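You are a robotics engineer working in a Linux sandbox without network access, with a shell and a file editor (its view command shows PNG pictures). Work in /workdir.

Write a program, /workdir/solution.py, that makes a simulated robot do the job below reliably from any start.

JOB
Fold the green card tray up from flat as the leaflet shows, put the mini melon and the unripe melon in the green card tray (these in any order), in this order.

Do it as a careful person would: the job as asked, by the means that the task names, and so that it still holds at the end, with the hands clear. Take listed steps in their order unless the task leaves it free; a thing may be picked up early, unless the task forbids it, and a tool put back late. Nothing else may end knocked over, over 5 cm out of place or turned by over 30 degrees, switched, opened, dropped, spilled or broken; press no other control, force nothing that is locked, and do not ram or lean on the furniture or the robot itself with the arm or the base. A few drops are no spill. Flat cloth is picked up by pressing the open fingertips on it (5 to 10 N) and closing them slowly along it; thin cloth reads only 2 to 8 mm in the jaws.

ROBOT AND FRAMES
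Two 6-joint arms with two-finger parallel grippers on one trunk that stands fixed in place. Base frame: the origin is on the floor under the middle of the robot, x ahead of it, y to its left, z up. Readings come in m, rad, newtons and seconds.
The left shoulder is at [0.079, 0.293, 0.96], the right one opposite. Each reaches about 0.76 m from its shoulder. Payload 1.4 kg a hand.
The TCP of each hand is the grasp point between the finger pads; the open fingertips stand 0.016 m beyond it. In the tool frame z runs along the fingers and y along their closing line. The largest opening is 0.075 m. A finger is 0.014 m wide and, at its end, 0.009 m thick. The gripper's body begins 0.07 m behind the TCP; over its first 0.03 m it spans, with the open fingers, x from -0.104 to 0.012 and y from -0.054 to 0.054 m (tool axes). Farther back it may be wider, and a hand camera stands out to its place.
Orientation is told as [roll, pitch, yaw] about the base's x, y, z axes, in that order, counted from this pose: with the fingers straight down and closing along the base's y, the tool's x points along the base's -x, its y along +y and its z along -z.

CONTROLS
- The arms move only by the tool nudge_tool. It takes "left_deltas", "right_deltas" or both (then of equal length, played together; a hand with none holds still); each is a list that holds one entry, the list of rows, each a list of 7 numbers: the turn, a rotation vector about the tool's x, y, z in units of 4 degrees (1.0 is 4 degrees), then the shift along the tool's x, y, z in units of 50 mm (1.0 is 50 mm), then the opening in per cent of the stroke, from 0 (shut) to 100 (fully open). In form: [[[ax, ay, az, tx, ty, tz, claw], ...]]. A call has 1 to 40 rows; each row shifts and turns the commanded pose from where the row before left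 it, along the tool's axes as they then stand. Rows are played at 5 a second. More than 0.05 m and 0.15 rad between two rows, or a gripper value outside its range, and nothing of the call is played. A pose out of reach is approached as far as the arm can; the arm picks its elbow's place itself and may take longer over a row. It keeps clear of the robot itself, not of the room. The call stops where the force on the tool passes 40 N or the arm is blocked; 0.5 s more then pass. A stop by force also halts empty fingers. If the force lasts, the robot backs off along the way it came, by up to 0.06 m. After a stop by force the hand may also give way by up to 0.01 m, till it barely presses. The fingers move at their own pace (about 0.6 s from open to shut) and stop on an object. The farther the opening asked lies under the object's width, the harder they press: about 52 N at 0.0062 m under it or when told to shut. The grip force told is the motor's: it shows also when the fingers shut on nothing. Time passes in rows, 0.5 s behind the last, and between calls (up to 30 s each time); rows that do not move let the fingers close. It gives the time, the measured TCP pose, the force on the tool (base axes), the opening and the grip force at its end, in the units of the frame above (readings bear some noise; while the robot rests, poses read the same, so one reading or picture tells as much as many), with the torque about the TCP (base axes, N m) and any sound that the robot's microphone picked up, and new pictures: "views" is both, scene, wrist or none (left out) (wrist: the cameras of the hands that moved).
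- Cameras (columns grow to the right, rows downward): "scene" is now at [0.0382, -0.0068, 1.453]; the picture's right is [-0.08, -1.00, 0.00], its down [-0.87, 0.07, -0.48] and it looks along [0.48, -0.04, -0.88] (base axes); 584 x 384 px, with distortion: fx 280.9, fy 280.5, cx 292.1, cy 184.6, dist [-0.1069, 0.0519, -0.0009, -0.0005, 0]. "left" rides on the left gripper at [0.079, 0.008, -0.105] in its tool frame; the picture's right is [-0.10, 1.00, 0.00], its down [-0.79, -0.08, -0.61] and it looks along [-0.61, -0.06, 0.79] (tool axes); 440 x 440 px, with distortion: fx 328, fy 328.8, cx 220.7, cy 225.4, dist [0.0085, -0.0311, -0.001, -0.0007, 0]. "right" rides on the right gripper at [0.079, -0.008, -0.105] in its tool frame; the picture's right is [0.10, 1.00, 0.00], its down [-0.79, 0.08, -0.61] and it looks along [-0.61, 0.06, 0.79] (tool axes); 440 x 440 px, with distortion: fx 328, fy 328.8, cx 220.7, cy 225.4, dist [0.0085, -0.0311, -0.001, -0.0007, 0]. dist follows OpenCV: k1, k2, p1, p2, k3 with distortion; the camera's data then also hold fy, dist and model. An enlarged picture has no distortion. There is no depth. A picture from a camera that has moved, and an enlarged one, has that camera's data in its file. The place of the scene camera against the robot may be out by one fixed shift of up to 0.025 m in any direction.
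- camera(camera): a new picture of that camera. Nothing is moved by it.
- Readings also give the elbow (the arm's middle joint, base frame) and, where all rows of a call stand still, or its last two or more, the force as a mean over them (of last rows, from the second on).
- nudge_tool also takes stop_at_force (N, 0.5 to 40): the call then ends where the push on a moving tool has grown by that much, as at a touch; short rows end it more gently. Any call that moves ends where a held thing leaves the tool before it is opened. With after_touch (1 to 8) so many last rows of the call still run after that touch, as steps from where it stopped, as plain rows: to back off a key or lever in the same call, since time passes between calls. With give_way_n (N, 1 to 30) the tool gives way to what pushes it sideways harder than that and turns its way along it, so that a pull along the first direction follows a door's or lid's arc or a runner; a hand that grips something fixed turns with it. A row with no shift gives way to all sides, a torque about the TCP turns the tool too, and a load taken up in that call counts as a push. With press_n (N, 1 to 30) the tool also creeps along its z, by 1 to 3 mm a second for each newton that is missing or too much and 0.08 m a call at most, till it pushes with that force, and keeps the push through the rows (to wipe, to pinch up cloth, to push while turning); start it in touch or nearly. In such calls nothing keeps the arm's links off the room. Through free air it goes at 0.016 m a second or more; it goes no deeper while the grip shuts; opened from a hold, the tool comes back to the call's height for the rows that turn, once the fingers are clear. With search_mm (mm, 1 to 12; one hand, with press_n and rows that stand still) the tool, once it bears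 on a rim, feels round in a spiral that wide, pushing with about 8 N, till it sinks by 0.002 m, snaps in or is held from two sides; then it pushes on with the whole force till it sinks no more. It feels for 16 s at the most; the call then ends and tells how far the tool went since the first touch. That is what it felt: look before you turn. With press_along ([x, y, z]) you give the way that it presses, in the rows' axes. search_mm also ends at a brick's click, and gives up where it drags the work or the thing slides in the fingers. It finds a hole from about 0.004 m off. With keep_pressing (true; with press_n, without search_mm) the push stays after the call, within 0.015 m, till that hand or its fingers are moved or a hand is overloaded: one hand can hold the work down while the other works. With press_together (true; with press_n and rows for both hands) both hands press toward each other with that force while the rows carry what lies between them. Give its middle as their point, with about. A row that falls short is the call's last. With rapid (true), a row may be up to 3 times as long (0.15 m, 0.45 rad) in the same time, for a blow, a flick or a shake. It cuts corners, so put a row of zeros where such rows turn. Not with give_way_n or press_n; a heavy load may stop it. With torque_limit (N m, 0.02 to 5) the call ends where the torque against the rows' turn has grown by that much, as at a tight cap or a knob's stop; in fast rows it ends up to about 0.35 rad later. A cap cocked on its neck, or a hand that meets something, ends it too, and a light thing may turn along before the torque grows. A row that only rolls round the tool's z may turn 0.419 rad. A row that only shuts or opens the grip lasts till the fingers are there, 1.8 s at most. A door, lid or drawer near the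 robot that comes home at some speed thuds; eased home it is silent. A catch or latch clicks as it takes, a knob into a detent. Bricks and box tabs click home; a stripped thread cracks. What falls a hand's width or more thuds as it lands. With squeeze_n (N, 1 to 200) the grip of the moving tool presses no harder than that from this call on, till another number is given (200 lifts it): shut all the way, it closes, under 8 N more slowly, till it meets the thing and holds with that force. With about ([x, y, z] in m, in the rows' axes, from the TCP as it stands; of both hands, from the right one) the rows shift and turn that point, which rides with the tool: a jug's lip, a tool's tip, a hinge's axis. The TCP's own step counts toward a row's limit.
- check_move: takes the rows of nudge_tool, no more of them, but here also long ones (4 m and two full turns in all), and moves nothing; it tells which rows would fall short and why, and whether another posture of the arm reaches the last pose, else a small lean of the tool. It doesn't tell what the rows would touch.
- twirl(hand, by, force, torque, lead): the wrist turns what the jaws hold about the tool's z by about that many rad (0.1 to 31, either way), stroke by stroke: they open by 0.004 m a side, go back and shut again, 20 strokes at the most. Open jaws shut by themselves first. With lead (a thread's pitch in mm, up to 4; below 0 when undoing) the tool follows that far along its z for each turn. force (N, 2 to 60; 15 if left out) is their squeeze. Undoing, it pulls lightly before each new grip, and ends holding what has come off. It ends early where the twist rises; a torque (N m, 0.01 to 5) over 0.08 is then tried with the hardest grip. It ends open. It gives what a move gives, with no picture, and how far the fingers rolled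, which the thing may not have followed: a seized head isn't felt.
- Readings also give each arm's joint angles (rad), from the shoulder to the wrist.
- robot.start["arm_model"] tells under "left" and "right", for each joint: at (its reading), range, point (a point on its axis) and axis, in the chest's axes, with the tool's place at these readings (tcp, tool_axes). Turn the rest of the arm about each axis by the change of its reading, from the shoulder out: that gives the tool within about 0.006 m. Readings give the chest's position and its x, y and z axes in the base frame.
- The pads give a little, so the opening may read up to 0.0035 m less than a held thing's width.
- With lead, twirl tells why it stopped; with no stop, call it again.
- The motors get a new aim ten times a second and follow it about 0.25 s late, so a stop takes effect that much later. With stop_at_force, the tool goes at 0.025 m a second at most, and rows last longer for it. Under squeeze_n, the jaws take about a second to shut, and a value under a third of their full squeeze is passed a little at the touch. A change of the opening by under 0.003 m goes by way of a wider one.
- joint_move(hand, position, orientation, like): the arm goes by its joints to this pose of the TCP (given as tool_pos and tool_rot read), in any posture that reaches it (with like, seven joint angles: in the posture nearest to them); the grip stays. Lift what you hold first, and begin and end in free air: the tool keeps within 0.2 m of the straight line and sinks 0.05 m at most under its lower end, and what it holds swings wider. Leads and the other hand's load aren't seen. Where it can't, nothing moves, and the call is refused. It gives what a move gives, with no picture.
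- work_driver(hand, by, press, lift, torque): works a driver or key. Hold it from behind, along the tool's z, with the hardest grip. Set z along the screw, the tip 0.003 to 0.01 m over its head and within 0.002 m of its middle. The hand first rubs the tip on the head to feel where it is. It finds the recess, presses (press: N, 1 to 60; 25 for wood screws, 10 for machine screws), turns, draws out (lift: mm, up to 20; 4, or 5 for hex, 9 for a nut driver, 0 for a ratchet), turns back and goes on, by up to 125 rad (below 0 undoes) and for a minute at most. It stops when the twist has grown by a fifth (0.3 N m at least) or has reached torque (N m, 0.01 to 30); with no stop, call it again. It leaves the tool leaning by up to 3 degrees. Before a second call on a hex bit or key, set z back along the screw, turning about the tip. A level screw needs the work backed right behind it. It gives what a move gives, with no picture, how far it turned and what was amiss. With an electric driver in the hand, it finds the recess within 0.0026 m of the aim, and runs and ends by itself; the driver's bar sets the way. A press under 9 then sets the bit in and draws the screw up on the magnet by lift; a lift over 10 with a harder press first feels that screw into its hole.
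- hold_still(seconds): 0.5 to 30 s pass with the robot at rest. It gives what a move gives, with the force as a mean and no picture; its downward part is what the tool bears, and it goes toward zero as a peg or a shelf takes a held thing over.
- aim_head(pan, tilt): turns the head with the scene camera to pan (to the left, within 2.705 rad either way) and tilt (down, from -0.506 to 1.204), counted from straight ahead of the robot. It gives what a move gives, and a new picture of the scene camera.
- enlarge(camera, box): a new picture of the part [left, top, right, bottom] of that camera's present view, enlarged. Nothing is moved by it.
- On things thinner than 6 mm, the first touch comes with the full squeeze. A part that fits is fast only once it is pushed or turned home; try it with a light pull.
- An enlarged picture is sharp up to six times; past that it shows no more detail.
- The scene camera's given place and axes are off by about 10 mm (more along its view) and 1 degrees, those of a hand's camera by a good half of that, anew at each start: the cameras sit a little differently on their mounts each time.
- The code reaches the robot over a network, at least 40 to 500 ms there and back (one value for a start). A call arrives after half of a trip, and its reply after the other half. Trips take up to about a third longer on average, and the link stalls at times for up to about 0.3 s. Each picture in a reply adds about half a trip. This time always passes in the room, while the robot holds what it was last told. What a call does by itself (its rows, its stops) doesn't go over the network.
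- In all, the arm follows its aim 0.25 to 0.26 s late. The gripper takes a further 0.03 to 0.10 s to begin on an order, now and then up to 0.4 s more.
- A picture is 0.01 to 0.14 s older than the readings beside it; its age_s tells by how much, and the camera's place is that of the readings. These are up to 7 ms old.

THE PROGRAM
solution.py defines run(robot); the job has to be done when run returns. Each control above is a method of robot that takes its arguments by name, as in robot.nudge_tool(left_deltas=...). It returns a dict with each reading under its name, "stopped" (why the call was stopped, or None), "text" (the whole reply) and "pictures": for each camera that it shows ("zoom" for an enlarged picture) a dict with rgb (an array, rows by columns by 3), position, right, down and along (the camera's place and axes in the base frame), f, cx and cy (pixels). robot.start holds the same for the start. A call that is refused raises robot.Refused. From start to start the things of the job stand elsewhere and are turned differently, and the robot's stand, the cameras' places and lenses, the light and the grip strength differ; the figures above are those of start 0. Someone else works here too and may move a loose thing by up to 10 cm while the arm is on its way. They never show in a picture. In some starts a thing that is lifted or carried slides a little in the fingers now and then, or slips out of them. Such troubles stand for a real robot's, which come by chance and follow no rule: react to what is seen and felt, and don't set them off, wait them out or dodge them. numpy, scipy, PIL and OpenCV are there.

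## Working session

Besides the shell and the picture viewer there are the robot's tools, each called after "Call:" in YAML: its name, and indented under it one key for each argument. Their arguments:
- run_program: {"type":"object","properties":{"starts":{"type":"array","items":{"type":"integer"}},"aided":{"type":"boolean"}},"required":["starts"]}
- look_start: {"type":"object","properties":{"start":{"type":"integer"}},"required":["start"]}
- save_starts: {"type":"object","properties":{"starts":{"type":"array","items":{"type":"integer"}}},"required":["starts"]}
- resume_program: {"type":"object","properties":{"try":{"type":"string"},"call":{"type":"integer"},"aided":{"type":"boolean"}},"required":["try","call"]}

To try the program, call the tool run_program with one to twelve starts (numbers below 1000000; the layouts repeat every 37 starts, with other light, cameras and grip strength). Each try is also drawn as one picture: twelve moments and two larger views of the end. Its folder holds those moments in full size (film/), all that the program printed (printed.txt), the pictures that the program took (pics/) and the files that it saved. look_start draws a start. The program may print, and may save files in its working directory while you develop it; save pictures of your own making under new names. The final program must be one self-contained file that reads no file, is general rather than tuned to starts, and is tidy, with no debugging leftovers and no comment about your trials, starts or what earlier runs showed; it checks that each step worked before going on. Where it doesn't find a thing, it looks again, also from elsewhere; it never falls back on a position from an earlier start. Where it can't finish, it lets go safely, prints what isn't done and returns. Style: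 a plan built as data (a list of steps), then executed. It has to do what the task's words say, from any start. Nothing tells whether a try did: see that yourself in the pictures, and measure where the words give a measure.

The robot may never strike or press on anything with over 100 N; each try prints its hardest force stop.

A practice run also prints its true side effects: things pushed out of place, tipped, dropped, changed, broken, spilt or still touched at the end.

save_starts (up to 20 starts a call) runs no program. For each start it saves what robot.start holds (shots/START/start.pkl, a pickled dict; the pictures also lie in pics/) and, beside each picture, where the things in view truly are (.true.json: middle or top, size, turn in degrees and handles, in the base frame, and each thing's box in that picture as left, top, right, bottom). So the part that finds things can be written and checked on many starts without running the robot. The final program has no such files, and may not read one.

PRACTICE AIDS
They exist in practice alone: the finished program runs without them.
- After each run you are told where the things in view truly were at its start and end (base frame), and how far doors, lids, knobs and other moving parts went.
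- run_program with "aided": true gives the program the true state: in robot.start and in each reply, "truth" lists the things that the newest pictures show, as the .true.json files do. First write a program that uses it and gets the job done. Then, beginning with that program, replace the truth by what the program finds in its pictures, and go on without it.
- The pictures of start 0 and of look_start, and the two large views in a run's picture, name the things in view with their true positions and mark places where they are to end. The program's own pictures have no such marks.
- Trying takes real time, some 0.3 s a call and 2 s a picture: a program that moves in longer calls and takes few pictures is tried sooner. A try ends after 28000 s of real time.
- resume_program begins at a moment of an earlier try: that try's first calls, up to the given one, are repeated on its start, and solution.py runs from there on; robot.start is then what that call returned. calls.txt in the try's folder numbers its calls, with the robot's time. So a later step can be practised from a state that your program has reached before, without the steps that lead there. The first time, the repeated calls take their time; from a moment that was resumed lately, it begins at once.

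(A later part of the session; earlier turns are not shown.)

```bash
cd /workdir && cat src/c_rig.py src/d_plan.py
```

```text
# ------------------------------------------------------------------ the robot

ROW_SHIFT, ROW_TURN, ROWS_A_CALL = 0.045, 0.135, 40


def numbers(values):
    return [float(value) for value in values]


class Rig:
    """The robot, its newest readings, and the pose that each hand was last told."""

    def __init__(self, robot):
        self.robot, self.reply, self.clicks = robot, robot.start, 0
        self.told = {arm: self.pose(arm) for arm in ARMS}
        self.unsure = set(ARMS)

    def pose(self, arm):
        R = Rotation.from_euler("xyz", self.reply[arm + "_tool_rot"]).as_matrix() @ TOOL_DOWN
        return Pose(np.array(self.reply[arm + "_tool_pos"]), R, self.reply[arm + "_gripper_width"])

    def joints(self, arm):
        return np.delete(self.reply[arm + "_joint angles"], 2)

    def load(self, arm):
        """The upward force on a hand."""
        return self.reply[arm + "_wrist_force"][2]

    def balls(self, arm):
        return arm_balls(arm, self.joints(arm), self.pose(arm).opening)

    def call(self, control, **arguments):
        try:
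            self.reply = {**self.reply, "stopped": None, "heard": "", **getattr(self.robot, control)(**arguments)}
        except self.robot.Refused as refusal:
            raise StepFailed(f"{control} was refused: {refusal}") from None
        self.clicks += str(self.reply["heard"]).count("click")
        return self.reply

    def play(self, arm, goals, step=ROW_SHIFT, **options):
        """Takes a hand through the poses in straight lines, and tells whether it was stopped."""
        poses = [self.told[arm]]
        for goal in goals:
            start = poses[-1]
            shift, spin = goal.p - start.p, turn_vector(start.R.T @ goal.R)
            count = int(np.ceil(max(np.linalg.norm(shift) / step, np.linalg.norm(spin) / ROW_TURN, 1)))
            poses += [Pose(start.p + t * shift, start.R @ turn(t * spin), start.opening + t * (goal.opening - start.opening))
                      for t in np.arange(1, count + 1) / count]
        rows = [numbers([*turn_vector(a.R.T @ b.R) / np.radians(4), *a.R.T @ (b.p - a.p) / 0.05,
                         np.clip(100 * b.opening / FULL_OPENING, 0, 100)]) for a, b in zip(poses, poses[1:])]
        for first in range(0, len(rows), ROWS_A_CALL):
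            if self.call("nudge_tool", **{arm + "_deltas": [rows[first:first + ROWS_A_CALL]]}, **options)["stopped"]:
                self.told[arm] = self.pose(arm).opened(poses[min(first + ROWS_A_CALL, len(rows))].opening)
                self.unsure.update(ARMS)
                return True
        self.told[arm] = poses[-1]
        return False

    def move(self, arm, goals, step=ROW_SHIFT, **options):
        """The same, for a way on which nothing should stop the hand."""
        if self.play(arm, goals, step, **options):
            raise StepFailed(f"the {arm} hand was stopped: {self.reply['stopped']}")

    def astray(self, arm):
        """Whether a hand in free air is off its aim, as after rows that the robot left out."""
        pose, told = self.pose(arm), self.told[arm]
        return length(pose.p - told.p) > 0.008 or length(turn_vector(pose.R.T @ told.R)) > 0.05

    def resettle(self, arm):
        """After a stop or a press the robot's own aim for the hand is not known; this sets it anew, in free air."""
        if arm in self.unsure or self.astray(arm):
            self.told[arm] = pose = self.pose(arm).opened(self.told[arm].opening)
            with suppress(StepFailed):
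                self.call("joint_move", hand=arm, position=numbers(pose.p), like=self.reply[arm + "_joint angles"],
                          orientation=numbers(Rotation.from_matrix(pose.R @ TOOL_DOWN).as_euler("xyz")))
                self.unsure.discard(arm)

    def touch_down(self, arm, pose, above):
        """Lowers a hand toward a pose and on, till it bears on something; gives the height of the touch, if any."""
        self.move(arm, [pose.shifted(UP * above)], step=0.01)
        free = min(self.load(arm), 2.5)
        for depth in np.arange(0.008 - above, 0.016, 0.005):
            self.move(arm, [pose.shifted(-UP * depth)], step=0.005)
            if self.load(arm) > free + 4:
                return self.pose(arm).p[2] + 0.25 * (self.pose(arm).p[2] - self.told[arm].p[2] - 0.0015)
        return None

    def bear_down(self, arm, force):
        """A hand that touches presses straight down, by stages so as not to overshoot, and keeps on till it is moved."""
        for stage in (*np.arange(max(self.load(arm), 0) + 9, force - 3, 8), force):
            self.play(arm, [self.told[arm]] * 5, press_n=float(stage), keep_pressing=True, press_along=numbers(-self.told[arm].R[2]))
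            self.told[arm] = self.pose(arm).opened(self.told[arm].opening)
        self.unsure.add(arm)

    def wait(self, seconds):
        self.call("hold_still", seconds=seconds)


# ------------------------------------------------------------------ strokes, and postures for them

DEPTH = 0.015  # how far a fingertip reaches past the edge of the card that it pushes
ARM_GAP = 0.04  # by the balls; any nearer and the robot holds its arms apart
SHOULDER_PLATE = np.array([[-0.2, -0.45, 0.84], [0.165, 0.45, 0.895]])
MELON_LONG, MELON_WIDE = 0.0395, 0.027  # half axes
EAR_AIM, ROLLED, ROLLED_BEFORE = 158, 152, 88  # degrees
SPARE_WAYPOINTS = 4
NO_SHIFT = [(np.zeros(3), 0)]
LEADING_ROLLS = [(90, 0), (120, 0.1), (150, 0.1), (180, 0), (210, 0.1), (240, 0.1), (270, 0)]


@dataclass
class Waypoint:
    """Where the shut fingertips meet the card, the way they lead, and their push on it."""
    point: np.ndarray
    lead: np.ndarray = field(default_factory=lambda: np.zeros(3))
    force: np.ndarray = field(default_factory=lambda: np.zeros(3))

    def pose(self, R):
        return touching(self.point, R, self.lead, 2 * FINGER_THICKNESS)


@dataclass
class Pinch(Waypoint):
    """The same for one finger, while the other stands so far outward, to back a wall from outside."""
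    span: float = 0.0

    def pose(self, R):
        finger, outward = touching(self.point, R, self.lead, FINGER_THICKNESS), -self.lead
        across = R[..., 1] * each(np.sign(R[..., 1] @ outward))
        pad = finger.tip + across * FINGER_THICKNESS / 2
        corner = FINGER_WIDTH / 2 * np.abs(R[..., 0] @ outward) + DEPTH * np.maximum(R[..., 2] @ outward, 0)
        opening = np.clip((self.span + corner - (pad - self.point) @ outward) / (across @ outward), 0, FULL_OPENING)
        return Pose(finger.p + across * each(FINGER_THICKNESS + opening) / 2, R, opening)


@dataclass
class Grip(Waypoint):
    """The jaws round a point, or so far short of it; what they hold has turned by spin since the stroke began."""
    opening: float = 0.0
    short: float = 0.0
    spin: float = 0.0

    def pose(self, R):
        R = turn(UP * self.spin) @ R
        return Pose(self.point - R[..., 2] * self.short, R, np.full(R.shape[:-2], self.opening))


@dataclass
class Grasp(Grip):
    """The same round a melon with this long axis. A lower finger passes close by it, to keep off the ground."""
    axis: np.ndarray = None

    def pose(self, R):
        width = 2 * np.sqrt(MELON_WIDE ** 2 + (MELON_LONG ** 2 - MELON_WIDE ** 2) * (R[..., 1] @ self.axis) ** 2)
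        bias = np.maximum((self.opening - width) / 2 - 0.005, 0) * np.clip(R[..., 2, 1] / 0.6, -1, 1)
        return Pose(super().pose(R).p + R[..., 1] * each(bias), R, np.maximum(self.opening, width))


@dataclass
class Stroke:
    """One push on a panel, and the ways to set the hand for it, each a list of (choice, cost).

    Shifts move the whole path; leans tilt the top of the hand outward and sideways; rolls turn its camera
    side from outward, in degrees. The hand keeps clear of the trays, but for the panels that it touches.
    The toll is a further cost, of the tool's axes; the slack is the reach that the arm should have to spare.
    """
    path: list
    outward: np.ndarray
    shifts: list
    back_leans: list
    side_leans: list
    rolls: list
    trays: list
    touches: tuple = ()
    margin: float = 0.002
    toll: Callable = lambda R: 0
    slack: float = 0.015

    def options(self):
        choices = list(product(self.shifts, self.back_leans, self.side_leans, self.rolls))
        shift, back, side, roll = (np.array([choice[k][0] for choice in choices]) for k in range(4))
        along, roll = np.cross(UP, self.outward), each(np.radians(roll))
        R = axes(-UP - each(back) * self.outward - each(side) * along, self.outward * np.cos(roll) + along * np.sin(roll))
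        return R, shift, np.array([sum(cost for _, cost in choice) for choice in choices], float) + self.toll(R)


@dataclass
class Posture:
    """An arm's way to do a stroke: the tool's axes, and the shift of the path."""
    arm: str
    R: np.ndarray
    shift: np.ndarray
    path: list

    def shifted(self, by):
        return replace(self, shift=self.shift + by)

    def pose(self, index):
        return self.path[index].pose(self.R).shifted(self.shift)

    def ends(self):
        return [self.pose(0), self.pose(-1)]

    def aims(self):
        return [pushing(self.arm, self.pose(index), way.force) for index, way in enumerate(self.path)]


def both_ways(*choices):
    return sorted({(s * value, cost) for value, cost in choices for s in SIDES})


def along_hinge(outward, *choices):
    return [(np.cross(UP, outward) * place, cost) for place, cost in both_ways(*choices)]


def hold_down(tray, spots, toward, trays):
    """The holding hand presses on the floor, best pointing a little toward the other hand's push."""
    return Stroke([Waypoint(tray.at(0, 0, CARD))], -toward, [(tray.way(u, v), cost) for u, v, cost in spots],
                  [(0.22, 0), (0.1, 0.5), (-0.05, 1.2)], both_ways((0, 0), (0.15, 0.3)),
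                  [(roll, 0) for roll in range(0, 360, 30)], trays, margin=0.016)


def wall_hold(tray, side, trays):
    spots = [(u, -v * side, 8 * v) for u in (-0.085, -0.045, 0.0, 0.045, 0.085) for v in (0.0, 0.013, 0.026)]
    return hold_down(tray, spots, tray.way(0, side), trays)


def end_hold(tray, end, trays):
    return hold_down(tray, [(-end * u, 0, 60 * u * u) for u in (0, 0.04, 0.08)], tray.way(end, 0), trays)


def floor_drag(tray, goal):
    """The fingertips on the floor slide the flat tray; the soft wrist trails by some way, and cannot turn it."""
    way = goal.at(0, 0) - tray.at(0, 0)
    path = [Waypoint(tray.at(0, 0, CARD) + t * (way + 0.02 * unit(way))) for t in np.linspace(0, 1, 5)]
    leans = both_ways((0, 0), (0.14, 0.2), (0.27, 0.6))
    return Stroke(path, unit(way), [(tray.way(u, 0), abs(u) * 4) for u in (-0.08, -0.04, 0, 0.04, 0.08)], leans, leans,
                  [(roll, 0) for roll in range(0, 360, 45)], [])


def wall_carry(tray, goal, side):
    """The jaws on a standing wall slide and turn the tray; they lean inward, which leaves the crease as it is."""
    path = [Grip(tray.toward(goal, t).at(0, side * HALF_WIDTH, WALL - 0.006), spin=t * (goal.yaw - tray.yaw), opening=0.04)
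            for t in np.linspace(0, 1, 9)]
    return Stroke(path, tray.way(0, side), NO_SHIFT, [(-0.08, 0), (-0.16, 0.4)], both_ways((0, 0), (0.2, 0.1), (0.4, 0.4)),
                  [(90, 0), (270, 0)], [])


def edge_lift(tray, crease, inland):
    """The first lift of a flat panel. The fingertips press level on its cut edge, about as hard as would buckle it,
    so that little friction is needed to carry the edge up. They need either table under them or none near."""
    kind, side = crease
    if kind == "wall":
        outward, hinge, reach, presses, top = tray.way(0, side), tray.at(0, side * HALF_WIDTH), WALL, [12, 12.5, 12, 9], 50
        shifts, touches, care = along_hinge(outward, (0, 0), (0.025, 0), (0.05, 0), (0.08, 0)), (crease,), 1
    else:
        outward, hinge, reach, presses, top = tray.way(side, 0), tray.at(side * HALF_LENGTH, 0), OUTER + STRIP + INNER, [9, 5, 4, 4], 40
        shifts, touches, care = along_hinge(outward, (0, 0)), (("inner", side), ("outer", side)), 0.2
    shifts = [(shift, care * np.interp(inland(hinge + reach * outward + shift), [-0.04, -0.02, 0.01, 0.02, 0.035], [1.3, 3, 3, 0.8, 0]))
              for shift, _ in shifts]
    path = [Waypoint(hinge + reach * outward * np.cos(a) + UP * (reach * np.sin(a) - np.interp(a, [0.3, 1.0], [0, 0.008])), -outward,
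                     UP * np.interp(a, [0, 0.15], [0, 1.5]) - outward * np.interp(a, [0, 0.35, 0.6, 1.0], presses))
            for a in np.radians(np.linspace(0, top, 13))]
    return Stroke(path, outward, shifts, [(-0.1, 0), (-0.2, 0.8)], both_ways((0, 0), (0.13, 0.2), (0.26, 0.6)),
                  [(90, 0), (270, 0)], [tray], touches)


def wall_fold(tray, side):
    """A long wall is pushed up and on over, nearly onto the floor; the last waypoints are to spare."""
    outward, hinge, first, path = tray.way(0, side), tray.at(0, side * HALF_WIDTH), tray.angles["wall", side], []
    for a in (*np.linspace(first, np.radians(148), 20), *np.radians(148 + 4 * np.arange(1, SPARE_WAYPOINTS + 1))):
        if a < np.pi / 2:
            out, height = WALL * np.cos(a) + CARD / 2 * np.sin(a), max(0.002, WALL * np.sin(a) - np.interp(a, [1.1, 1.5], [0.018, DEPTH]))
        else:
            out, height = (WALL - DEPTH) * np.cos(a) + CARD / 2 * np.sin(a), (WALL - DEPTH) * np.sin(a) + CARD / 2 * (1 - np.cos(a))
        edgewise, across = np.interp(a, [0.6, 1.2], [7, 0]), np.interp(a - first, [0, 0.3], [0, 7])
        force = UP * (across * np.cos(a) - edgewise * np.sin(a)) - outward * (edgewise * np.cos(a) + across * np.sin(a))
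        path.append(Waypoint(hinge + outward * out + UP * height, -outward, force))
    return Stroke(path, outward, along_hinge(outward, (0, 0), (0.035, 0), (0.07, 0), (0.1, 0.2)),
                  [(0.24, 0), (0.1, 0), (-0.05, 0.2), (-0.18, 0.6)], both_ways((0, 0), (0.2, 0.1), (0.4, 0.5)), LEADING_ROLLS,
                  [tray, tray.folded({("wall", side): np.pi / 2})], (("wall", side), ("ear", -1, side), ("ear", 1, side)),
                  toll=lambda R: 16 * np.maximum(overhang(R, -outward) - 0.03, 0) ** 2)


def ear_turn(tray, end, side):
    """An ear is taken nearly onto its long wall; one that was there before and sprang back too far is taken farther.
    The push begins low and far out, or the wall would tip and dig the ear into the flap."""
    crease, path = ("ear", end, side), []
    first = tray.degrees(*crease)
    last = EAR_AIM if first < 45 else min(EAR_AIM + (85 - first) / KEPT_SHARE, 168)
    for angle in np.linspace(first, last, int(abs(last - first) / 8) + 3):
        radius, height = (np.interp(angle, [20, 90], values) for values in ([0.05, 0.04], [0.032, 0.047]))
        hinge, away, rising, _ = tray.folded({crease: np.radians(angle)}).panels()[crease]
        lead = unit(np.cross(UP, away)) * -end * side
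        path.append(Waypoint(hinge + away * radius + rising * height - lead * CARD / 2, lead, lead * np.interp(angle - first, [0, 23], [0, 3])))
    return Stroke(path, tray.way(end, 0), NO_SHIFT, both_ways((0, 0), (0.17, 0.1), (0.34, 0.4)),
                  [(0, 0), (end * side * 0.17, 0.3), (end * side * 0.34, 1.0)],
                  [(180 - end * side * twist, abs(twist - 10) / 40) for twist in (-30, -15, 0, 15, 30, 45)], [tray], (crease, ("wall", side)))


def wall_nudge(tray, side):
    """A long wall that has sagged is pushed upright, till its ears touch the floor."""
    outward, hinge = tray.way(0, side), tray.at(0, side * HALF_WIDTH, CARD / 2)
    path = [Waypoint(hinge + (WALL - DEPTH) * UP * np.sin(a) + outward * (WALL * np.cos(a) + CARD / 2), -outward, -outward * push)
            for a, push in np.linspace((tray.angles["wall", side], 0), (np.radians(95), 3), 5)]
    return Stroke(path, outward, along_hinge(outward, (0.03, 0), (0.065, 0), (0.1, 0)), both_ways((0, 0), (0.17, 0.1), (0.34, 0.4)),
                  both_ways((0, 0), (0.2, 0.1), (0.4, 0.5)), LEADING_ROLLS, [tray], (("wall", side), ("ear", -1, side), ("ear", 1, side)))


def flap_raise(tray, end):
    """An end flap is pushed up by its free edge until the outer wall stands against the ears."""
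    outward, hinge, path = tray.way(end, 0), tray.at(end * HALF_LENGTH, 0), []
    first = np.array([tray.angles["outer", end], tray.angles["inner", end]])
    last = np.array([np.radians(92), max(first[1], np.radians(35))])
    for t in np.linspace(0, 1, 20):
        outer, inner = first + t * (last - first)
        start, rising, _, _ = tray.folded({("outer", end): outer, ("inner", end): inner}).panels()["inner", end]
        edge = start + INNER * rising
        out, height = (edge - hinge) @ outward, edge[2] - TABLE - 0.017
        if rising @ outward < 0:
            out -= 0.017 * (rising @ outward) / rising[2]
        path.append(Waypoint(hinge + outward * (out + CARD / 2) + UP * max(height, 0.0), -outward,
                             outward * -np.interp(t, [0, 0.15, 0.6], [2, 4.5, 2.5])))
    return Stroke(path, outward, NO_SHIFT, [(0.2, 0), (0.08, 0), (-0.05, 0.2), (-0.18, 0.7)],
                  both_ways((0, 0), (0.2, 0.1), (0.4, 0.5)), LEADING_ROLLS,
                  [tray, tray.folded({("outer", end): last[0], ("inner", end): last[1]})],
                  (("outer", end), ("strip", end), ("inner", end)), toll=lambda R: 6 * np.maximum(overhang(R, -outward) - 0.03, 0) ** 2)


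def roll_path(tray, end):
    """With open jaws: one finger rolls the inner wall over the ears and most of the way down, the other backs the outer wall."""
    outward, hinge, path = tray.way(end, 0), tray.at(end * HALF_LENGTH, 0), []
    first = tray.angles["outer", end], tray.angles["inner", end]
    standing = np.radians(92), max(first[1], np.radians(35))
    for outer, inner in np.vstack([np.linspace(first, standing, 8, endpoint=False), np.linspace(standing, np.radians([90, ROLLED]), 21)]):
        start, rising, _, _ = tray.folded({("outer", end): outer, ("inner", end): inner}).panels()["inner", end]
        slope = outer + inner
        face = outward * np.sin(slope) - UP * np.cos(slope)
        point = start + rising * INNER + face * CARD / 2 - (UP if slope < np.pi / 2 else rising) * 0.016
        if slope > np.pi:
            point = point - outward * FINGER_THICKNESS - rising * np.interp(np.degrees(slope), [200, 242], [FINGER_THICKNESS, -0.003])
        span = (hinge - point) @ outward + CARD / 2 + np.interp(slope, np.radians([120, 192, 215]), [0.1, 0.04, 0])
        path.append(Pinch(point, -outward, -face * np.interp(slope, [sum(first), 2.0, 3.3, 3.8], [0, 3, 5, 0]), span))
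    return path


def straddle_path(tray, end):
    """For a flap that has been rolled before: the jaws come down astride it, the outer finger stands it up,
    and the inner one draws the free edge down by friction."""
    outward, hinge = tray.way(end, 0), tray.at(end * HALF_LENGTH, 0)
    first_outer, first_inner = tray.angles["outer", end], tray.angles["inner", end]

    def extent(outer, inner):
        """How far outward the top of the outer wall and the free edge are, and how high that edge."""
        start, rising, _, _ = tray.folded({("outer", end): outer, ("inner", end): inner}).panels()["inner", end]
        edge = start + rising * INNER - hinge
        return OUTER * np.cos(outer) + CARD / 2, edge @ outward - CARD / 2, edge[2]

    def jaws(outside, inside, height):
        return Grip(hinge + outward * (outside + inside) / 2 + UP * (height + FINGERTIP[2]), opening=outside - inside)

    top, edge, _ = extent(first_outer, first_inner)
    opening, edge_height = min(top - edge + 0.028, FULL_OPENING), extent(np.pi / 2, first_inner)[2]
    heights = [np.clip(edge_height - 0.013, 0.024, OUTER * np.sin(outer) - 0.009) for outer in (first_outer, np.pi / 2)]
    path = [jaws((top + edge + opening) / 2, (top + edge - opening) / 2, heights[0])]
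    for outer, height in np.linspace((first_outer, heights[0]), (np.radians(92), heights[1]), 6)[1:]:
        path.append(jaws(top := extent(outer, first_inner)[0], top - opening, height))
    for inner in np.arange(first_inner, np.radians(ROLLED - 8), 0.09):
        top, edge, height = extent(np.pi / 2, inner)
        path += [jaws(top, edge + 0.005, max(height - edge_height + heights[1], 0.012))] * (1 + 2 * (inner == first_inner))
    return path + [jaws(CARD / 2, -0.028, 0.024)] * 2


def flap_roll(tray, end):
    afresh = tray.degrees("inner", end) < ROLLED_BEFORE
    return Stroke((roll_path if afresh else straddle_path)(tray, end), tray.way(end, 0), NO_SHIFT,
                  both_ways((0, 0), (0.1 if afresh else 0.06, 0.6)), both_ways((0, 0), (0.17, 0.1), (0.34, 0.5)),
                  [(90, 0), (270, 0)], [tray.folded({("outer", end): np.pi / 2, ("inner", end): np.pi})],
                  (("outer", end), ("strip", end), ("inner", end), ("ear", end, -1), ("ear", end, 1)))


def melon_grasp(melon, arm, short, like=None):
    """The jaws close across a melon. The hand leans, and stops short of its middle, as far as the reach requires."""
    axis, outward = heading(melon.yaw), unit((melon.centre - ARM_BASE[arm]) * [1, 1, 0])
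    path = [Grasp(melon.centre + UP * 0.002, opening=opening, short=short + more, axis=axis)
            for more, opening in (*((more, FULL_OPENING) for more in (0.1, 0.055, 0.028, 0)), (0, 0))]

    def toll(R):
        return (R[..., 1] @ axis / 0.4) ** 2 + (short / 0.012) ** 2 + (0 if like is None else 5 * (3 - (R * like).sum((1, 2))))

    return Stroke(path, outward, NO_SHIFT, [(-np.tan(tilt), tilt ** 2) for tilt in np.radians([0, 12, 22, 30, 36, 41, 45, 48, 51, 54, 57, 60])],
                  both_ways((0, 0), (0.25, 0.1), (0.5, 0.4)), [(roll, 0) for roll in range(0, 360, 12)], [], toll=toll, slack=0.0005)


def melon_lay(tray, melon, held, cost):
    """A held melon is laid about level, where and as it is to lie."""
    path = [Grip(melon.centre, opening=held.width + 0.014, short=held.short + more) for more in (0.05, 0)]
    leans = [(-np.tan(held.pitch + tilt), toll) for tilt, toll in both_ways((0, 0), (0.2, 0.2), (0.4, 0.7), (0.6, 1.5)) if abs(held.pitch + tilt) < 1.2]
    return Stroke(path, heading(melon.yaw), [(np.zeros(3), cost)], leans, both_ways((0, 0), (0.2, 0.3)), [(0, 0)], [tray], margin=0.008, slack=0.008)


@dataclass
class Held:
    """A melon in the jaws: how far beyond the TCP it is, and the pitch of its long axis from the tool's x toward z."""
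    name: str
    arm: str
    width: float
    short: float
    pitch: float


@dataclass
class Leaflet:
    """The leaflet, leaning back from the middle of its foot."""
    foot: np.ndarray
    back: np.ndarray

    def room_for(self, balls):
        d = balls[..., :3] - self.foot
        behind, beside, height = d @ self.back, np.abs(d @ np.cross(UP, self.back)) - 0.21, d[..., 2]
        before = np.maximum.reduce([height * 0.588 - behind * 0.809, height - 0.265, behind - 0.2, -behind])
        return np.where(np.minimum(before, beside) > 0, np.hypot(before, beside), np.maximum(before, beside)) - balls[..., 3]


@dataclass
class Melon:
    """A melon's middle, and the direction of its long axis."""
    centre: np.ndarray
    yaw: float

    def balls(self, count=3):
        along = np.linspace(-1, 1, count)
        radii = MELON_WIDE - 0.0015 * along ** 2
        return np.column_stack([self.centre + each(along * (MELON_LONG - radii[0])) * heading(self.yaw), radii])

    def room_for(self, balls):
        return np.min([length(balls[..., :3] - own[:3]) - own[3] for own in self.balls()], 0) - balls[..., 3]


@dataclass
class Ground:
    """What a melon lies on, for fingertips that may just graze it."""
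    height: float

    def room_for(self, balls):
        return 2 * (balls[..., 2] - balls[..., 3] - self.height)


def room_in_scene(balls, obstacles):
    """The least gap of an arm to the table, the robot's shoulder plate and the things that stand about."""
    body, hand = balls[..., FINGERS_END:, :], balls[..., :HAND_END + 6, :]
    plate = length(hand[..., :3] - np.clip(hand[..., :3], *SHOULDER_PLATE)) - hand[..., 3] - 0.015
    gaps = [body[..., 2] - body[..., 3] - TABLE, plate, *(thing.room_for(balls) for thing in obstacles)]
    return np.min([gap.min(-1) for gap in gaps], 0)


class Postures:
    """All the ways in which an arm can do a stroke, the cheapest first; tight spots add to the cost."""

    def __init__(self, arm, stroke, obstacles):
        R, shift, cost = stroke.options()
        self.arm, self.path = arm, stroke.path
        self.keys = [self.path[i] for i in np.unique(np.linspace(0, len(self.path) - 1, 5).round().astype(int))]
        poses = [key.pose(R).shifted(shift) for key in self.keys]
        q = np.stack([joints_for(arm, pose) for pose in poses], 1)
        aims = np.stack([pushing_joints(arm, pose, key.force) for pose, key in zip(poses, self.keys)], 1)
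        above = np.stack([joints_for(arm, poses[i].shifted(UP * up - self.keys[i].lead * 0.015)) for i, up in ((-1, 0.04), (0, 0.04), (0, 0.085))], 1)
        above[:, 2] = np.where(np.isnan(above[:, 2]).any(1)[:, None], above[:, 1], above[:, 2])
        room = joint_room(np.hstack([q, aims, above[:, :2]])).min(1)
        openings = np.stack([pose.opening for pose in poses + poses[:1] * 2], 1)
        R, shift, cost, q, aims, openings, room = (values[room > 0.03] for values in (R, shift, cost, q, np.hstack([aims, above[:, 1:]]), openings, room))
        balls = arm_balls(arm, q, openings[:, :-2])
        clear = room_in_scene(balls, obstacles).min(1)
        card = np.ones(len(cost))
        for tray in stroke.trays:
            card = np.minimum(card, tray.room_for(balls[..., :HAND_END, :], ("floor", *stroke.touches)).min((1, 2)))
        cost += 4 * np.maximum(0.25 - room, 0) + 50 * np.maximum(0.03 - clear, 0) + 100 * np.maximum(stroke.margin - card, 0)
        cost += np.interp(spare_reach(q).min(1) / stroke.slack, [0.15, 0.6, 1.3], [3, 0.8, 0])
        order = [i for i in np.argsort(cost) if clear[i] > 0.008 and card[i] > stroke.margin - 0.006]
        self.R, self.shift, self.cost = R[order], shift[order], cost[order]
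        self.balls = arm_balls(arm, aims[order], openings[order])

    def __len__(self):
        return len(self.cost)

    def __getitem__(self, i):
        return Posture(self.arm, self.R[i], self.shift[i], self.path)

    def best_beside(self, spots, balls, costs, gap=ARM_GAP):
        """The best of these postures beside any of some arms that hold the tray at spots, as (cost, hold, posture).
        Twisting the tray about the spot costs, and so does crowding."""
        twist = np.max([np.abs(np.cross(key.point + self.shift - spots[:, None], key.force)[..., 2]) for key in self.keys], 0)
        costs, bulky = each(costs) + self.cost + 3 * twist ** 2, np.s_[FINGERS_END + 1::4]
        costs[any_nearer(gap, balls[:, bulky], self.balls[:, ::3, bulky].reshape(len(self), -1, 4))] = np.inf
        best = np.inf, None, None
        for hold, posture in zip(*np.unravel_index(np.argsort(costs, None)[:800], costs.shape)):
            if costs[hold, posture] >= best[0]:
                break
            spare = gap_between(self.balls[posture], balls[hold]).min() - gap
            if spare > 0 and (cost := costs[hold, posture] + 30 * max(0.014 - spare, 0)) < best[0]:
                best = cost, hold, posture
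        return best


def plan_hold(holding, stroke, obstacles):
    """The cost of the best way for one arm to hold the tray while the other does a stroke, and that hold."""
    best = np.inf, None
    for arm in ARMS:
        if (postures := Postures(arm, stroke, obstacles)) and postures.cost[0] < best[0] and (holds := Postures(OTHER[arm], holding, obstacles)):
            cost, index, _ = postures.best_beside(holds.path[0].point + holds.shift, holds.balls[:, 0], holds.cost)
            if cost < best[0]:
                best = cost, holds[index]
    return best


def plan_alone(choices, obstacles):
    """The cost of the best of some (arm, stroke) choices, for an arm that works alone, and its posture."""
    options = [postures for arm, stroke in choices if (postures := Postures(arm, stroke, obstacles))]
    return min(((postures.cost[0], postures[0]) for postures in options), key=lambda option: option[0], default=(np.inf, None))
```

```bash
cd /workdir && cat src/f_steps.py
```

```text
# ------------------------------------------------------------------ doing the steps

DRAG_FORCE, FOLD_FORCE, LIGHT_SQUEEZE, MELON_SQUEEZE, FULL_SQUEEZE = 6, 16, 14, 22, 200
CREASE_SECONDS, LOOKOUT = 8, 0.15
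ALL_WAYS = unit(np.array([way for way in product((-1, 0, 1), (-1, 0, 1), (0, 1)) if any(way)]))
PARKED = {arm: np.array([swing, -0.05, 1.45, 1.4, np.pi / 2, 0.0]) for arm, swing in zip(ARMS, (-0.4, 0.05))}


class Moved(StepFailed):
    """A thing is no longer where the stroke was planned for."""


def parked(arm, swing=None):
    """A pose high up and out of the way. The right arm stays in front of its shoulder: the table may end at a wall there."""
    return chain(arm, PARKED[arm] if swing is None else np.array([swing, *PARKED[arm][1:]]), FULL_OPENING)[0]


class Job:
    """What is known of the table, and the actions of which the steps are made."""

    def __init__(self, robot):
        self.rig = Rig(robot)
        self.eyes = Eyes(self.rig)
        self.tray, self.leaflet, self.melons, self.support = None, None, {}, None
        self.holder, self.hold_force, self.held = None, 0, None
        self.clicks = dict.fromkeys(SIDES, 0)

    def obstacles(self, but=None):
        return [self.leaflet, *(melon for name, melon in self.melons.items() if name != but)]

    # ---- looking

    def sweep(self, arm):
        """A hand's views of the table from high above it, and its poses for them."""
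        views, poses = [], []
        for swing in (0.05, 0.4, 0.75):
            self.travel(arm, parked(arm, swing))
            views.append(self.eyes.hand(arm))
            poses.append(self.rig.pose(arm))
        self.travel(arm, parked(arm))
        return views, poses

    def park(self, arms=ARMS):
        for arm in sorted(arms, key=lambda arm: -self.rig.pose(arm).tip[2]):
            if length(self.rig.pose(arm).p - parked(arm).p) > 0.02 and not self.holds(arm):
                self.travel(arm, parked(arm))

    def survey(self):
        """Finds the tray, the leaflet and the melons."""
        for arm in ARMS:
            self.rise(arm, 0.12)
        self.park()
        hands = [view for arm in ARMS for view in self.eyes.learn_mount(arm, *self.sweep(arm))]
        seen = self.eyes.calibrate(hands)
        self.tray = seen.tray
        views = [self.eyes.scene(), *(view.moved(error) for view, error in zip(hands, seen.errors[1:]))]
        self.leaflet, _ = find_leaflet(views, self.robot_balls())
        self.note_melons(views)
        foot = [self.leaflet.foot + np.cross(UP, self.leaflet.back) * 0.2 * side for side in SIDES]
        rests = [melon.centre + heading(angle) * 0.04 for melon in self.melons.values() for angle in np.arange(8) * np.pi / 4]
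        behind = [self.tray.at(end * 0.1, HALF_WIDTH + WALL + 0.04) for end in SIDES]
        self.support = cv2.convexHull(np.float32([*self.tray.corners(), *behind, *foot, *rests])[:, :2].copy())

    def inland(self, point):
        """How far a point lies within the part of the table that is known to be there: all between the things on it."""
        return cv2.pointPolygonTest(self.support, numbers(point[:2]), True)

    def robot_balls(self):
        return np.vstack([self.rig.balls(arm) for arm in ARMS])

    def note_melons(self, views):
        """Notes each melon as the surest of these views shows it, and tells which were seen."""
        sights = sorted(((share / (0.005 + view.doubt[3] * length(melon.centre - view.position)), name, melon) for view in views
                         for name, (melon, share) in find_melons(view, self.robot_balls()).items()), key=lambda sight: sight[0])
        seen = {name: melon for _, name, melon in sights}
        self.melons.update(seen)
        return set(seen)

    def find_melon(self, name):
        """Looks for a melon with the arms out of the way: by the scene camera, then by each hand."""
        self.melons.pop(name, None)
        self.park()
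        if name not in self.note_melons([self.eyes.scene()]) and not any(name in self.note_melons(self.sweep(arm)[0]) for arm in ARMS):
            raise StepFailed(f"the {name} is not seen")

    def look(self, arms, creases=(), search=False):
        """Brings the tray up to date; gives how far the first of these hands truly is from where it reads."""
        seen = self.eyes.sight(self.tray, arms, creases, search)
        if seen.share < 0.4:
            raise StepFailed("the tray is not seen clearly")
        self.tray = seen.tray
        return seen.errors[1, :3]

    def lookout(self, arm, pose):
        """The pose above this one from which the hand's camera sees the most, as far as the other arm leaves room."""
        way = raised(arm, joints_for(arm, pose), TABLE + LOOKOUT)
        clear = [*(self.room_at(arm, np.array(way), FULL_OPENING)[2:] > 0.012), False]
        return chain(arm, way[min(1 + clear.index(False), len(way) - 1)], FULL_OPENING)[0]

    def line_up(self, posture, stroke_of):
        """Looks at the tray from above a stroke, and fits the posture to where the hand sees it."""
        arm, planned = posture.arm, self.tray
        lookout = self.lookout(arm, posture.pose(0))
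        if self.held:
            self.travel(arm, lookout.opened(0.0), 0.13)
        else:
            self.travel(arm, lookout)
        error = self.look([arm])
        if self.tray.distance_to(planned) > 0.02:
            raise Moved("the tray has moved")
        if not self.held:
            self.rig.move(arm, [lookout.opened(float(posture.pose(0).opening))] * 2)
        return replace(posture, shift=posture.shift - error, path=stroke_of(self.tray).path)

    def look_back(self, arm, creases=(), search=False):
        """Looks at the tray from above the place where a hand has just worked."""
        self.travel(arm, self.lookout(arm, self.rig.pose(arm)).opened(self.rig.told[arm].opening))
        self.look([arm], creases, search)

    # ---- getting about

    def room_at(self, arm, q, opening):
        """An arm's least gap, at each of these joint angles, to the other arm and the things that stand about."""
        balls = arm_balls(arm, q, opening)
        return np.minimum(gap_between(balls, self.rig.balls(OTHER[arm])) - 0.022, room_in_scene(balls, self.obstacles() if self.leaflet else []))

    def room_over_tray(self, arm, q, opening):
        return self.tray.room_for(arm_balls(arm, q, opening)).min(-1) - 0.01 if self.tray else np.ones(q.shape[:-1])

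    def way_out(self, arm, q, opening):
        """Joint angles on the way from a tight spot into free air, each step the one that gains the most room."""
        way, best = [q], -np.inf
        while len(way) < 14:
            options = joints_for(arm, chain(arm, way[-1])[0].shifted(0.015 * ALL_WAYS))
            options = np.vstack([options, way[-1] + 0.04 * np.eye(6)[:3], way[-1] - 0.04 * np.eye(6)[:3]])
            options = options[joint_room(options) >= min(joint_room(q), 0.03)]
            merit = sum(-np.exp(-room(arm, options, opening) / 0.01) for room in (self.room_at, self.room_over_tray))
            if not len(options) or merit.max() <= best or best > -0.003:
                break
            way.append(options[merit.argmax()])
            best = merit.max()
        return way

    def travel(self, arm, goal, least_height=0.0):
        """Brings a hand through free air to a pose, by the first of several ways that keeps clear of everything."""
        rig = self.rig
        rig.resettle(arm)
        start, best, most = rig.told[arm], None, -np.inf
        opening = max(rig.pose(arm).opening, goal.opening)
        ends = rig.joints(arm), joints_for(arm, goal)
        if joint_room(ends[1]) < -0.02:
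            raise StepFailed(f"a pose is out of the {arm} arm's reach")
        enough = min(0.015, *self.room_at(arm, np.array(ends), opening) - 0.002)
        for tight, share, height in product((False, True), (0, 0.5, 1), (least_height, 0.16, 0.23, 0.3)):
            if not share and height == least_height:
                exits = [self.way_out(arm, q, opening) if tight else [q] for q in ends]
            out, back = (way[:-1] + raised(arm, way[-1], TABLE + height) for way in exits)
            middle = (out[-1] + back[-1]) / 2
            across = [out[-1], *([middle + share * (PARKED[arm] - middle)] if share else []), back[-1]]
            way = joint_way([*out[:-1], *across, *back[-2::-1]])
            room = min(self.room_at(arm, way, opening).min(), self.room_over_tray(arm, joint_way(across), opening).min())
            if room > most:
                best, most = way, room
            if room >= enough:
                break
        if most < min(enough, 0.002):
            self.note(f"NOWAY {most:.3f} {enough:.3f} {self.room_at(arm, np.array(ends), opening)} {np.round(ends, 2).tolist()} {rig.joints(OTHER[arm]).round(2)}", arm)
            raise StepFailed(f"the {arm} arm has no clear way")
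        openings = np.linspace(start.opening, goal.opening, len(best))
        rig.move(arm, [chain(arm, q, opening)[0] for q, opening in zip(best[1:-1], openings[1:])] + [goal])
        if rig.astray(arm) and length(rig.pose(arm).p - goal.p) < 0.04:
            rig.resettle(arm)
            rig.move(arm, [goal])
        if length(rig.pose(arm).p - goal.p) > 0.015:
            raise StepFailed(f"the {arm} hand did not get where it was sent")

    def descend(self, arm, goal):
        """From a lookout, straight down to a pose."""
        way = raised(arm, joints_for(arm, goal), self.rig.told[arm].tip[2] - 0.03)
        if joint_room(way[0]) < -0.02:
            raise StepFailed(f"a pose is out of the {arm} arm's reach")
        self.rig.move(arm, [chain(arm, q, goal.opening)[0] for q in way[::-1]])
        if length(self.rig.pose(arm).p - goal.p) > 0.012:
            raise StepFailed(f"the {arm} hand did not get down to its place")

    def rise(self, arm, by):
        """Straight up, as far as the other arm leaves room."""
        pose, opening = self.rig.pose(arm), self.rig.told[arm].opening
        way = np.array(raised(arm, self.rig.joints(arm), pose.tip[2] + by))
        gaps = gap_between(arm_balls(arm, way, opening), self.rig.balls(OTHER[arm]))
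        count = [*(gaps[1:] > min(gaps[0], ARM_GAP - 0.01)), False].index(False)
        self.rig.move(arm, [chain(arm, q, opening)[0] for q in way[1:count + 1]], step=0.02)

    def make_way(self, arm, poses, gap=0.1):
        """Takes the other arm off if it is near one of these poses of a hand, or the way up from them."""
        other = OTHER[arm]
        way = np.array([q for pose in poses for q in raised(arm, joints_for(arm, pose), TABLE + LOOKOUT)])
        if gap_between(arm_balls(arm, way, FULL_OPENING), self.rig.balls(other)).min() < gap:
            self.park([other])

    def let_go(self):
        if arm := self.holder:
            self.make_way(arm, [self.rig.pose(arm)], 0.07)
            self.holder = None
            self.rise(arm, 0.09)

    def back_off(self):
        """After trouble: frees both hands, the upper one first, and takes them out of the way, but for one with a melon."""
        rig, self.holder = self.rig, None
        arms = sorted(ARMS, key=lambda arm: -rig.pose(arm).tip[2])
        for arm in arms:
            pose = rig.pose(arm)
            rig.told[arm] = pose.opened(0.0 if self.holds(arm) else min(pose.opening + 0.015 * (pose.opening > 0.001), FULL_OPENING))
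            rig.unsure.add(arm)
            with suppress(StepFailed):
                rig.move(arm, [rig.told[arm]] * 2)
                self.rise(arm, TABLE + 0.12 - pose.tip[2])
        for arm in arms * 2:
            with suppress(StepFailed):
                self.park([arm])

    # ---- a place at which the arms can work

    def effort(self, steps, tray, limit=np.inf):
        """The cost of doing the steps in turn, beginning with this tray, the first counting most; it gives up above the limit."""
        total = 0.0
        for number, step in enumerate(steps):
            stroke = step.stroke(tray)
            total += min(plan_hold(step.hold(tray, stroke.trays), stroke, self.obstacles())[0], 7) ** 2 / (1 + number)
            if total > limit:
                break
            tray = tray.folded({crease: np.radians(angle) for crease, angle in step.result.items()})
        return total

    def may_stand(self, tray):
        """Whether the middle of the floor lies where there is surely table, and the card keeps clear of the other things."""
        if any(self.inland(tray.at(end * 0.1, side * 0.03)) < 0 for end, side in product(SIDES, SIDES)):
            return False
        rooms = []
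        for share in (0, 0.5, 1):
            corners = np.pad(self.tray.toward(tray, share).corners(), ((0, 0), (0, 1)))
            rooms.append(min(thing.room_for(corners).min() - 0.025 * (thing is not self.leaflet) for thing in self.obstacles()))
        return min(rooms) >= min(rooms[0], 0.02) - 0.002

    def handles(self):
        return [side for side in SIDES if self.tray.degrees("wall", side) > 70]

    def make_room(self, steps):
        """If the arms cannot do the first of these steps well where the tray is, slides it to a better place for all."""
        for _ in range(3):
            tray, goal = self.tray, None
            if (first := self.effort(steps[:1], tray)) < 2.7 ** 2:
                return
            least = self.effort(steps, tray) - 3
            grid = np.arange(-0.18, 0.19, 0.03)
            spins = np.radians(np.arange(-60, 61, 10)) if self.handles() else [0]
            places = [Tray(tray.x + x, tray.y + y, tray.yaw + spin, tray.angles) for x, y, spin in product(grid, grid, spins)]
            places.sort(key=lambda place: place.distance_to(HANDY_PLACE) + 0.3 * place.distance_to(tray))
            better = (place for place in islice(filter(self.may_stand, places), 200) if self.effort(steps[:1], place) < first - 1)
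            for place in islice(better, 20):
                toll = 20 * place.distance_to(tray)
                if (effort := self.effort(steps, place, least - toll) + toll) < least:
                    least, goal = effort, place
            if goal is None:
                return
            self.drag(goal)

    def drag(self, goal):
        """Slides the tray to a place, or as far toward it as one arm can."""
        rig, handles = self.rig, self.handles()
        self.let_go()
        for share in (1, 0.6, 0.3):
            near = self.tray.toward(goal, share)
            makers = [partial(wall_carry, goal=near, side=side) for side in handles] or [partial(floor_drag, goal=near)]
            (_, posture), maker = min(((plan_alone([(arm, maker(self.tray)) for arm in ARMS], self.obstacles()), maker) for maker in makers),
                                      key=lambda option: option[0][0])
            if posture:
                break
        else:
            raise StepFailed("no arm can slide the tray")
        self.make_way(posture.arm, posture.ends())
        arm, posture = posture.arm, self.line_up(posture, maker)
        poses = [posture.pose(index) for index in range(len(posture.path))]
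        if handles:
            self.descend(arm, poses[0])
            rig.move(arm, [poses[0].opened(0.0)] * 3, squeeze_n=LIGHT_SQUEEZE)
            rig.move(arm, [pose.opened(0.0) for pose in poses], step=0.015)
            rig.move(arm, [poses[-1]] * 2, squeeze_n=FULL_SQUEEZE)
        else:
            self.descend(arm, poses[0].shifted(UP * 0.016))
            rig.move(arm, [poses[0].shifted(-UP * 0.002)], step=0.009)
            rig.play(arm, [pose.shifted(-UP * 0.002) for pose in [poses[0]] * 4 + poses], step=0.012,
                     press_n=DRAG_FORCE, press_along=numbers(-posture.R[2]))
            rig.unsure.add(arm)
        self.tray = near
        self.rise(arm, 0.04)
        self.look_back(arm, search=True)

    # ---- folding

    def beside_holder(self, stroke):
        """The cost of the free arm's best posture for a stroke, and that posture."""
        if not (postures := Postures(OTHER[self.holder], stroke, self.obstacles())):
            return np.inf, None
        cost, _, index = postures.best_beside(self.rig.pose(self.holder).tip[None], self.rig.balls(self.holder)[None], [0], ARM_GAP - 0.007)
        return cost, None if index is None else postures[index]

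    def get_set(self, step):
        """Sees that one hand holds the tray down for a step, and lines the other up above its stroke."""
        rig, stroke = self.rig, step.stroke(self.tray)
        cost, hold = plan_hold(step.hold(self.tray, stroke.trays), stroke, self.obstacles())
        if not self.holder or not self.beside_holder(stroke)[0] < cost + 0.6:
            self.let_go()
            if hold is None:
                raise StepFailed("the arms cannot reach that part of the tray")
            self.make_way(hold.arm, hold.ends())
            pose = replace(self.line_up(hold, lambda tray: step.hold(tray, [])), shift=hold.shift).pose(0)
            self.descend(hold.arm, pose.shifted(UP * 0.016))
            rig.move(hold.arm, [pose.shifted(-UP * 0.002)], step=0.009)
            self.holder, self.hold_force = hold.arm, 0
        if step.hold_force != self.hold_force:
            rig.bear_down(self.holder, step.hold_force)
            self.hold_force = step.hold_force
        _, posture = self.beside_holder(step.stroke(self.tray))
        if posture is None:
            raise StepFailed("the free arm finds no posture for its stroke")
        return self.line_up(posture, step.stroke)

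    def set_before(self, posture):
        """Sets the fingertips a little before the start of a stroke. One that starts near the table is fitted
        to its felt height; gives that posture, and whether the table was felt."""
        first = posture.path[0]
        start = posture.pose(0).shifted(-first.lead * 0.014)
        if first.point[2] > TABLE + 0.005:
            self.descend(posture.arm, start)
            return posture, False
        self.descend(posture.arm, start.shifted(UP * 0.016))
        start = start.shifted(UP * (TABLE - first.point[2]))
        height = self.rig.touch_down(posture.arm, start, 0.009)
        return posture.shifted(UP * (height - start.p[2] if height else 0)), bool(height)

    def push_through(self, step, spare=0, **options):
        """Runs a step's stroke, but for so many waypoints at its end."""
        posture, _ = self.set_before(self.get_set(step))
        arm, first, start = posture.arm, posture.path[0], posture.pose(0)
        run_up = [pushing(arm, start.shifted(first.lead * 0.014 * (t - 1)), first.force * t) for t in (0.33, 0.67)]
        self.expect(step)
        self.rig.move(arm, run_up + posture.aims()[:len(posture.path) - spare], **options)
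        self.note("pushed", arm)
        return posture

    def expect(self, step):
        self.tray = self.tray.folded({crease: np.radians(angle) for crease, angle in step.result.items()})

    def withdraw(self, step, arm, way, **options):
        """Takes the hand off the card, and looks what has become of it."""
        self.rig.move(arm, way, step=0.015, **options)
        self.look_back(arm, step.creases())

    def lift_edge(self, step):
        """Where no table is felt the fingertips go lower; if its edge then was in their way, the tray is slid from it."""
        posture, on_table = self.set_before(self.get_set(step))
        posture = posture if on_table else posture.shifted(-UP * 0.006)
        rig, arm, lead, start = self.rig, posture.arm, posture.path[0].lead, posture.pose(0)
        rig.move(arm, [pushing(arm, start.shifted(-lead * before), lead * push - UP * down)
                       for before, push, down in [(0.009, 1, 2), (0.004, 3, 2), (0, 5, 3), (0, 8, 3), (0, 10, 3), (0, 10, 1)]])
        beyond = lead @ (rig.pose(arm).tip - start.tip)
        self.note(f"at edge {beyond * 1e3:.0f} dz {posture.shift[2] * 1e3:.0f} {on_table}", arm)
        if beyond < 0.02:
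            self.expect(step)
            rig.move(arm, posture.shifted(lead * max(beyond - 0.002, 0)).aims())
            self.note("lifted", arm)
        here = Pose(rig.pose(arm).p, posture.R)
        self.withdraw(step, arm, [here.shifted(UP * 0.004), here.shifted(UP * 0.012 - lead * 0.036)])
        if not on_table and not step.done(self):
            places = (replace(self.tray, x=self.tray.x + by * lead[0], y=self.tray.y + by * lead[1]) for by in (0.035, -0.03))
            if goal := next(filter(self.may_stand, places), None):
                self.drag(goal)

    def fold_wall(self, step):
        """The wall is taken on until its ears bear on the flaps, and held there so that the crease takes a set."""
        posture = self.push_through(step, SPARE_WAYPOINTS)
        rig, arm, out, last = self.rig, posture.arm, -posture.path[0].lead, -SPARE_WAYPOINTS - 1
        while last < -1 and rig.load(arm) < FOLD_FORCE:
            last += 1
            rig.move(arm, [posture.aims()[last]])
        self.note(f"pushed {last}", arm)
        rig.wait(CREASE_SECONDS)
        self.withdraw(step, arm, [posture.pose(last).shifted(UP * up + out * off) for up, off in ((0.015, 0.012), (0.035, 0.035), (0.06, 0.05))])

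    def turn_ear(self, step):
        posture = self.push_through(step)
        self.rig.wait(CREASE_SECONDS)
        inward = posture.path[-1].lead
        self.withdraw(step, posture.arm, [posture.pose(index) for index in range(len(posture.path) - 1, -1, -2) if posture.path[index].lead @ inward > 0])

    def nudge(self, step):
        posture = self.push_through(step)
        self.withdraw(step, posture.arm, [posture.pose(0).shifted(-posture.path[0].lead * 0.012)])

    def raise_flap(self, step):
        posture = self.push_through(step)
        self.rig.wait(CREASE_SECONDS)
        out = -posture.path[0].lead
        self.withdraw(step, posture.arm, [posture.pose(-1).shifted(UP * up + out * off) for up, off in ((0.01, 0.04), (0.035, 0.06))])

    def roll_flap(self, step):
        """After the stroke the holding hand lets go. A hard pinch lifts the tabs over the floor and brings them
        above their slots; a light one, slid down, draws them in."""
        rig, clicks = self.rig, self.rig.clicks - self.clicks[step.end]
        afresh = self.tray.degrees("inner", step.end) < ROLLED_BEFORE
        posture = self.push_through(step, squeeze_n=FULL_SQUEEZE if afresh else LIGHT_SQUEEZE)
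        arm, last, out = posture.arm, posture.pose(-1), self.tray.way(step.end, 0)
        rig.move(self.holder, [rig.told[self.holder].shifted(UP * 0.02)], step=0.007)
        self.holder = None
        shut = last.shifted(out * (last.opening - 0.008) / 2 + UP * 0.003).opened(0.0)
        rig.move(arm, [shut.shifted(-out * 0.004)] * 2 + [shut] * 3, squeeze_n=FULL_SQUEEZE)
        self.note("pinched", arm)
        for squeeze, depth in ((LIGHT_SQUEEZE, 0.011), (LIGHT_SQUEEZE, 0.015), (LIGHT_SQUEEZE + 8, 0.019)):
            stopped = rig.play(arm, [rig.told[arm]] * 2 + [shut.shifted(-UP * depth)] * 3, step=0.003, squeeze_n=squeeze)
            self.note("pressed", arm)
            self.clicks[step.end] = rig.clicks - clicks
            if stopped or self.clicks[step.end] >= 2:
                break
        clear = Pose(rig.pose(arm).p, shut.R, 0.035) if self.clicks[step.end] else Pose(rig.pose(arm).p + out * 0.008, shut.R, FULL_OPENING)
        rig.move(arm, [clear] * 4, squeeze_n=FULL_SQUEEZE)
        self.withdraw(step, arm, [clear.shifted(UP * 0.07)])

    # ---- the melons

    def holds(self, arm):
        """Whether a hand has a melon in its jaws."""
        if self.held and self.rig.pose(self.held.arm).opening < 0.035:
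            self.held = None
        return bool(self.held) and self.held.arm == arm

    def carries(self, name):
        return any(map(self.holds, ARMS)) and self.held.name == name

    def in_tray(self, name):
        return name in self.melons and (np.abs(self.tray.local(self.melons[name].centre)) < [HALF_LENGTH - 0.02, HALF_WIDTH - 0.012, 0.055]).all()

    def plan_grasp(self, name, arms, like=None):
        melon = self.melons[name]
        choices = [(arm, melon_grasp(melon, arm, short, like)) for arm in arms for short in (0, 0.008, 0.014, 0.02, 0.025)]
        _, posture = plan_alone(choices, [Ground(melon.centre[2] - 0.032), self.tray, *self.obstacles(but=name)])
        if posture is None:
            raise StepFailed(f"no hand can reach the {name}")
        return posture

    def pick_melon(self, step):
        """Closes in on a melon in stages, looking at it anew at each."""
        rig, name = self.rig, step.melon
        self.let_go()
        self.find_melon(name)
        if self.in_tray(name):
            return
        posture = self.plan_grasp(name, ARMS)
        arm = posture.arm
        self.travel(arm, posture.pose(0))
        for stage in (1, 2, 3):
            planned = self.melons[name]
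            if name not in self.note_melons([self.eyes.hand(arm)]) or length(self.melons[name].centre - planned.centre) > 0.06 / stage:
                rig.move(arm, [posture.pose(0)], step=0.015)
                raise Moved(f"the {name} is not where it was")
            posture = self.plan_grasp(name, [arm], posture.R)
            lag = rig.told[arm].p - rig.pose(arm).p
            rig.move(arm, [posture.pose(index).shifted(lag) for index in (stage - 1, stage)], step=0.01)
            self.note(f"stage {stage} lag {(lag * 1e3).round()} now {((posture.pose(stage).p - rig.pose(arm).p) @ posture.R * 1e3).round()}", arm)
        if (posture.pose(3).p - rig.pose(arm).p) @ posture.R[:, 2] > 0.009:
            rig.move(arm, [posture.pose(1)], step=0.01)
            raise StepFailed(f"the fingers did not get round the {name}")
        grip = posture.pose(-1).shifted(lag)
        rig.move(arm, [grip], step=0.002)
        rig.move(arm, [grip.opened(0.0)] * 5, squeeze_n=MELON_SQUEEZE)
        axis = heading(self.melons.pop(name).yaw) @ posture.R
        self.held = Held(name, arm, rig.pose(arm).opening, posture.path[-1].short, np.arctan(axis[2] / axis[0]))
        self.note("gripped", arm)
        self.rise(arm, 0.05)
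        self.note("risen", arm)

    def lay_melon(self, step):
        """Sets the held melon down on the tray's floor, and looks whether it lies there."""
        rig, held, arm = self.rig, self.held, self.held.arm

        def stroke(tray, u, spin):
            melon = Melon(tray.at(u, 0, CARD + MELON_WIDE + 0.003), tray.yaw + spin)
            room = min([tray.room_for(melon.balls(), ["floor"]).min(), *(thing.room_for(melon.balls()).min() for thing in self.obstacles())])
            return melon_lay(tray, melon, held, 100 * max(0.02 - room, 0) + 20 * (room < 0.002))

        makers = [partial(stroke, u=u, spin=spin) for u in (-0.075, -0.055, 0.055, 0.075) for spin in np.arange(12) * np.pi / 6]
        (_, posture), maker = min(((plan_alone([(arm, maker(self.tray))], self.obstacles()), maker) for maker in makers),
                                  key=lambda option: option[0][0])
        if posture is None:
            raise StepFailed("the hand cannot get into the tray")
        self.make_way(arm, posture.ends())
        posture = self.line_up(posture, maker)
        pose = posture.pose(-1)
        self.descend(arm, pose.shifted(UP * 0.025).opened(0.0))
        height = rig.touch_down(arm, pose.opened(0.0), 0.018)
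        posture = posture.shifted(UP * ((height or rig.pose(arm).p[2]) - pose.p[2]))
        self.note(f"laid {posture.shift[2] * 1e3:.0f}", arm)
        pose = posture.pose(-1)
        rig.move(arm, [pose.opened(0.0)] + [pose.opened(held.width + more) for more in (0.004, 0.008, 0.014)], squeeze_n=FULL_SQUEEZE)
        self.held = None
        rig.move(arm, [posture.pose(0)], step=0.012)
        self.look_back(arm)
        self.find_melon(held.name)
```

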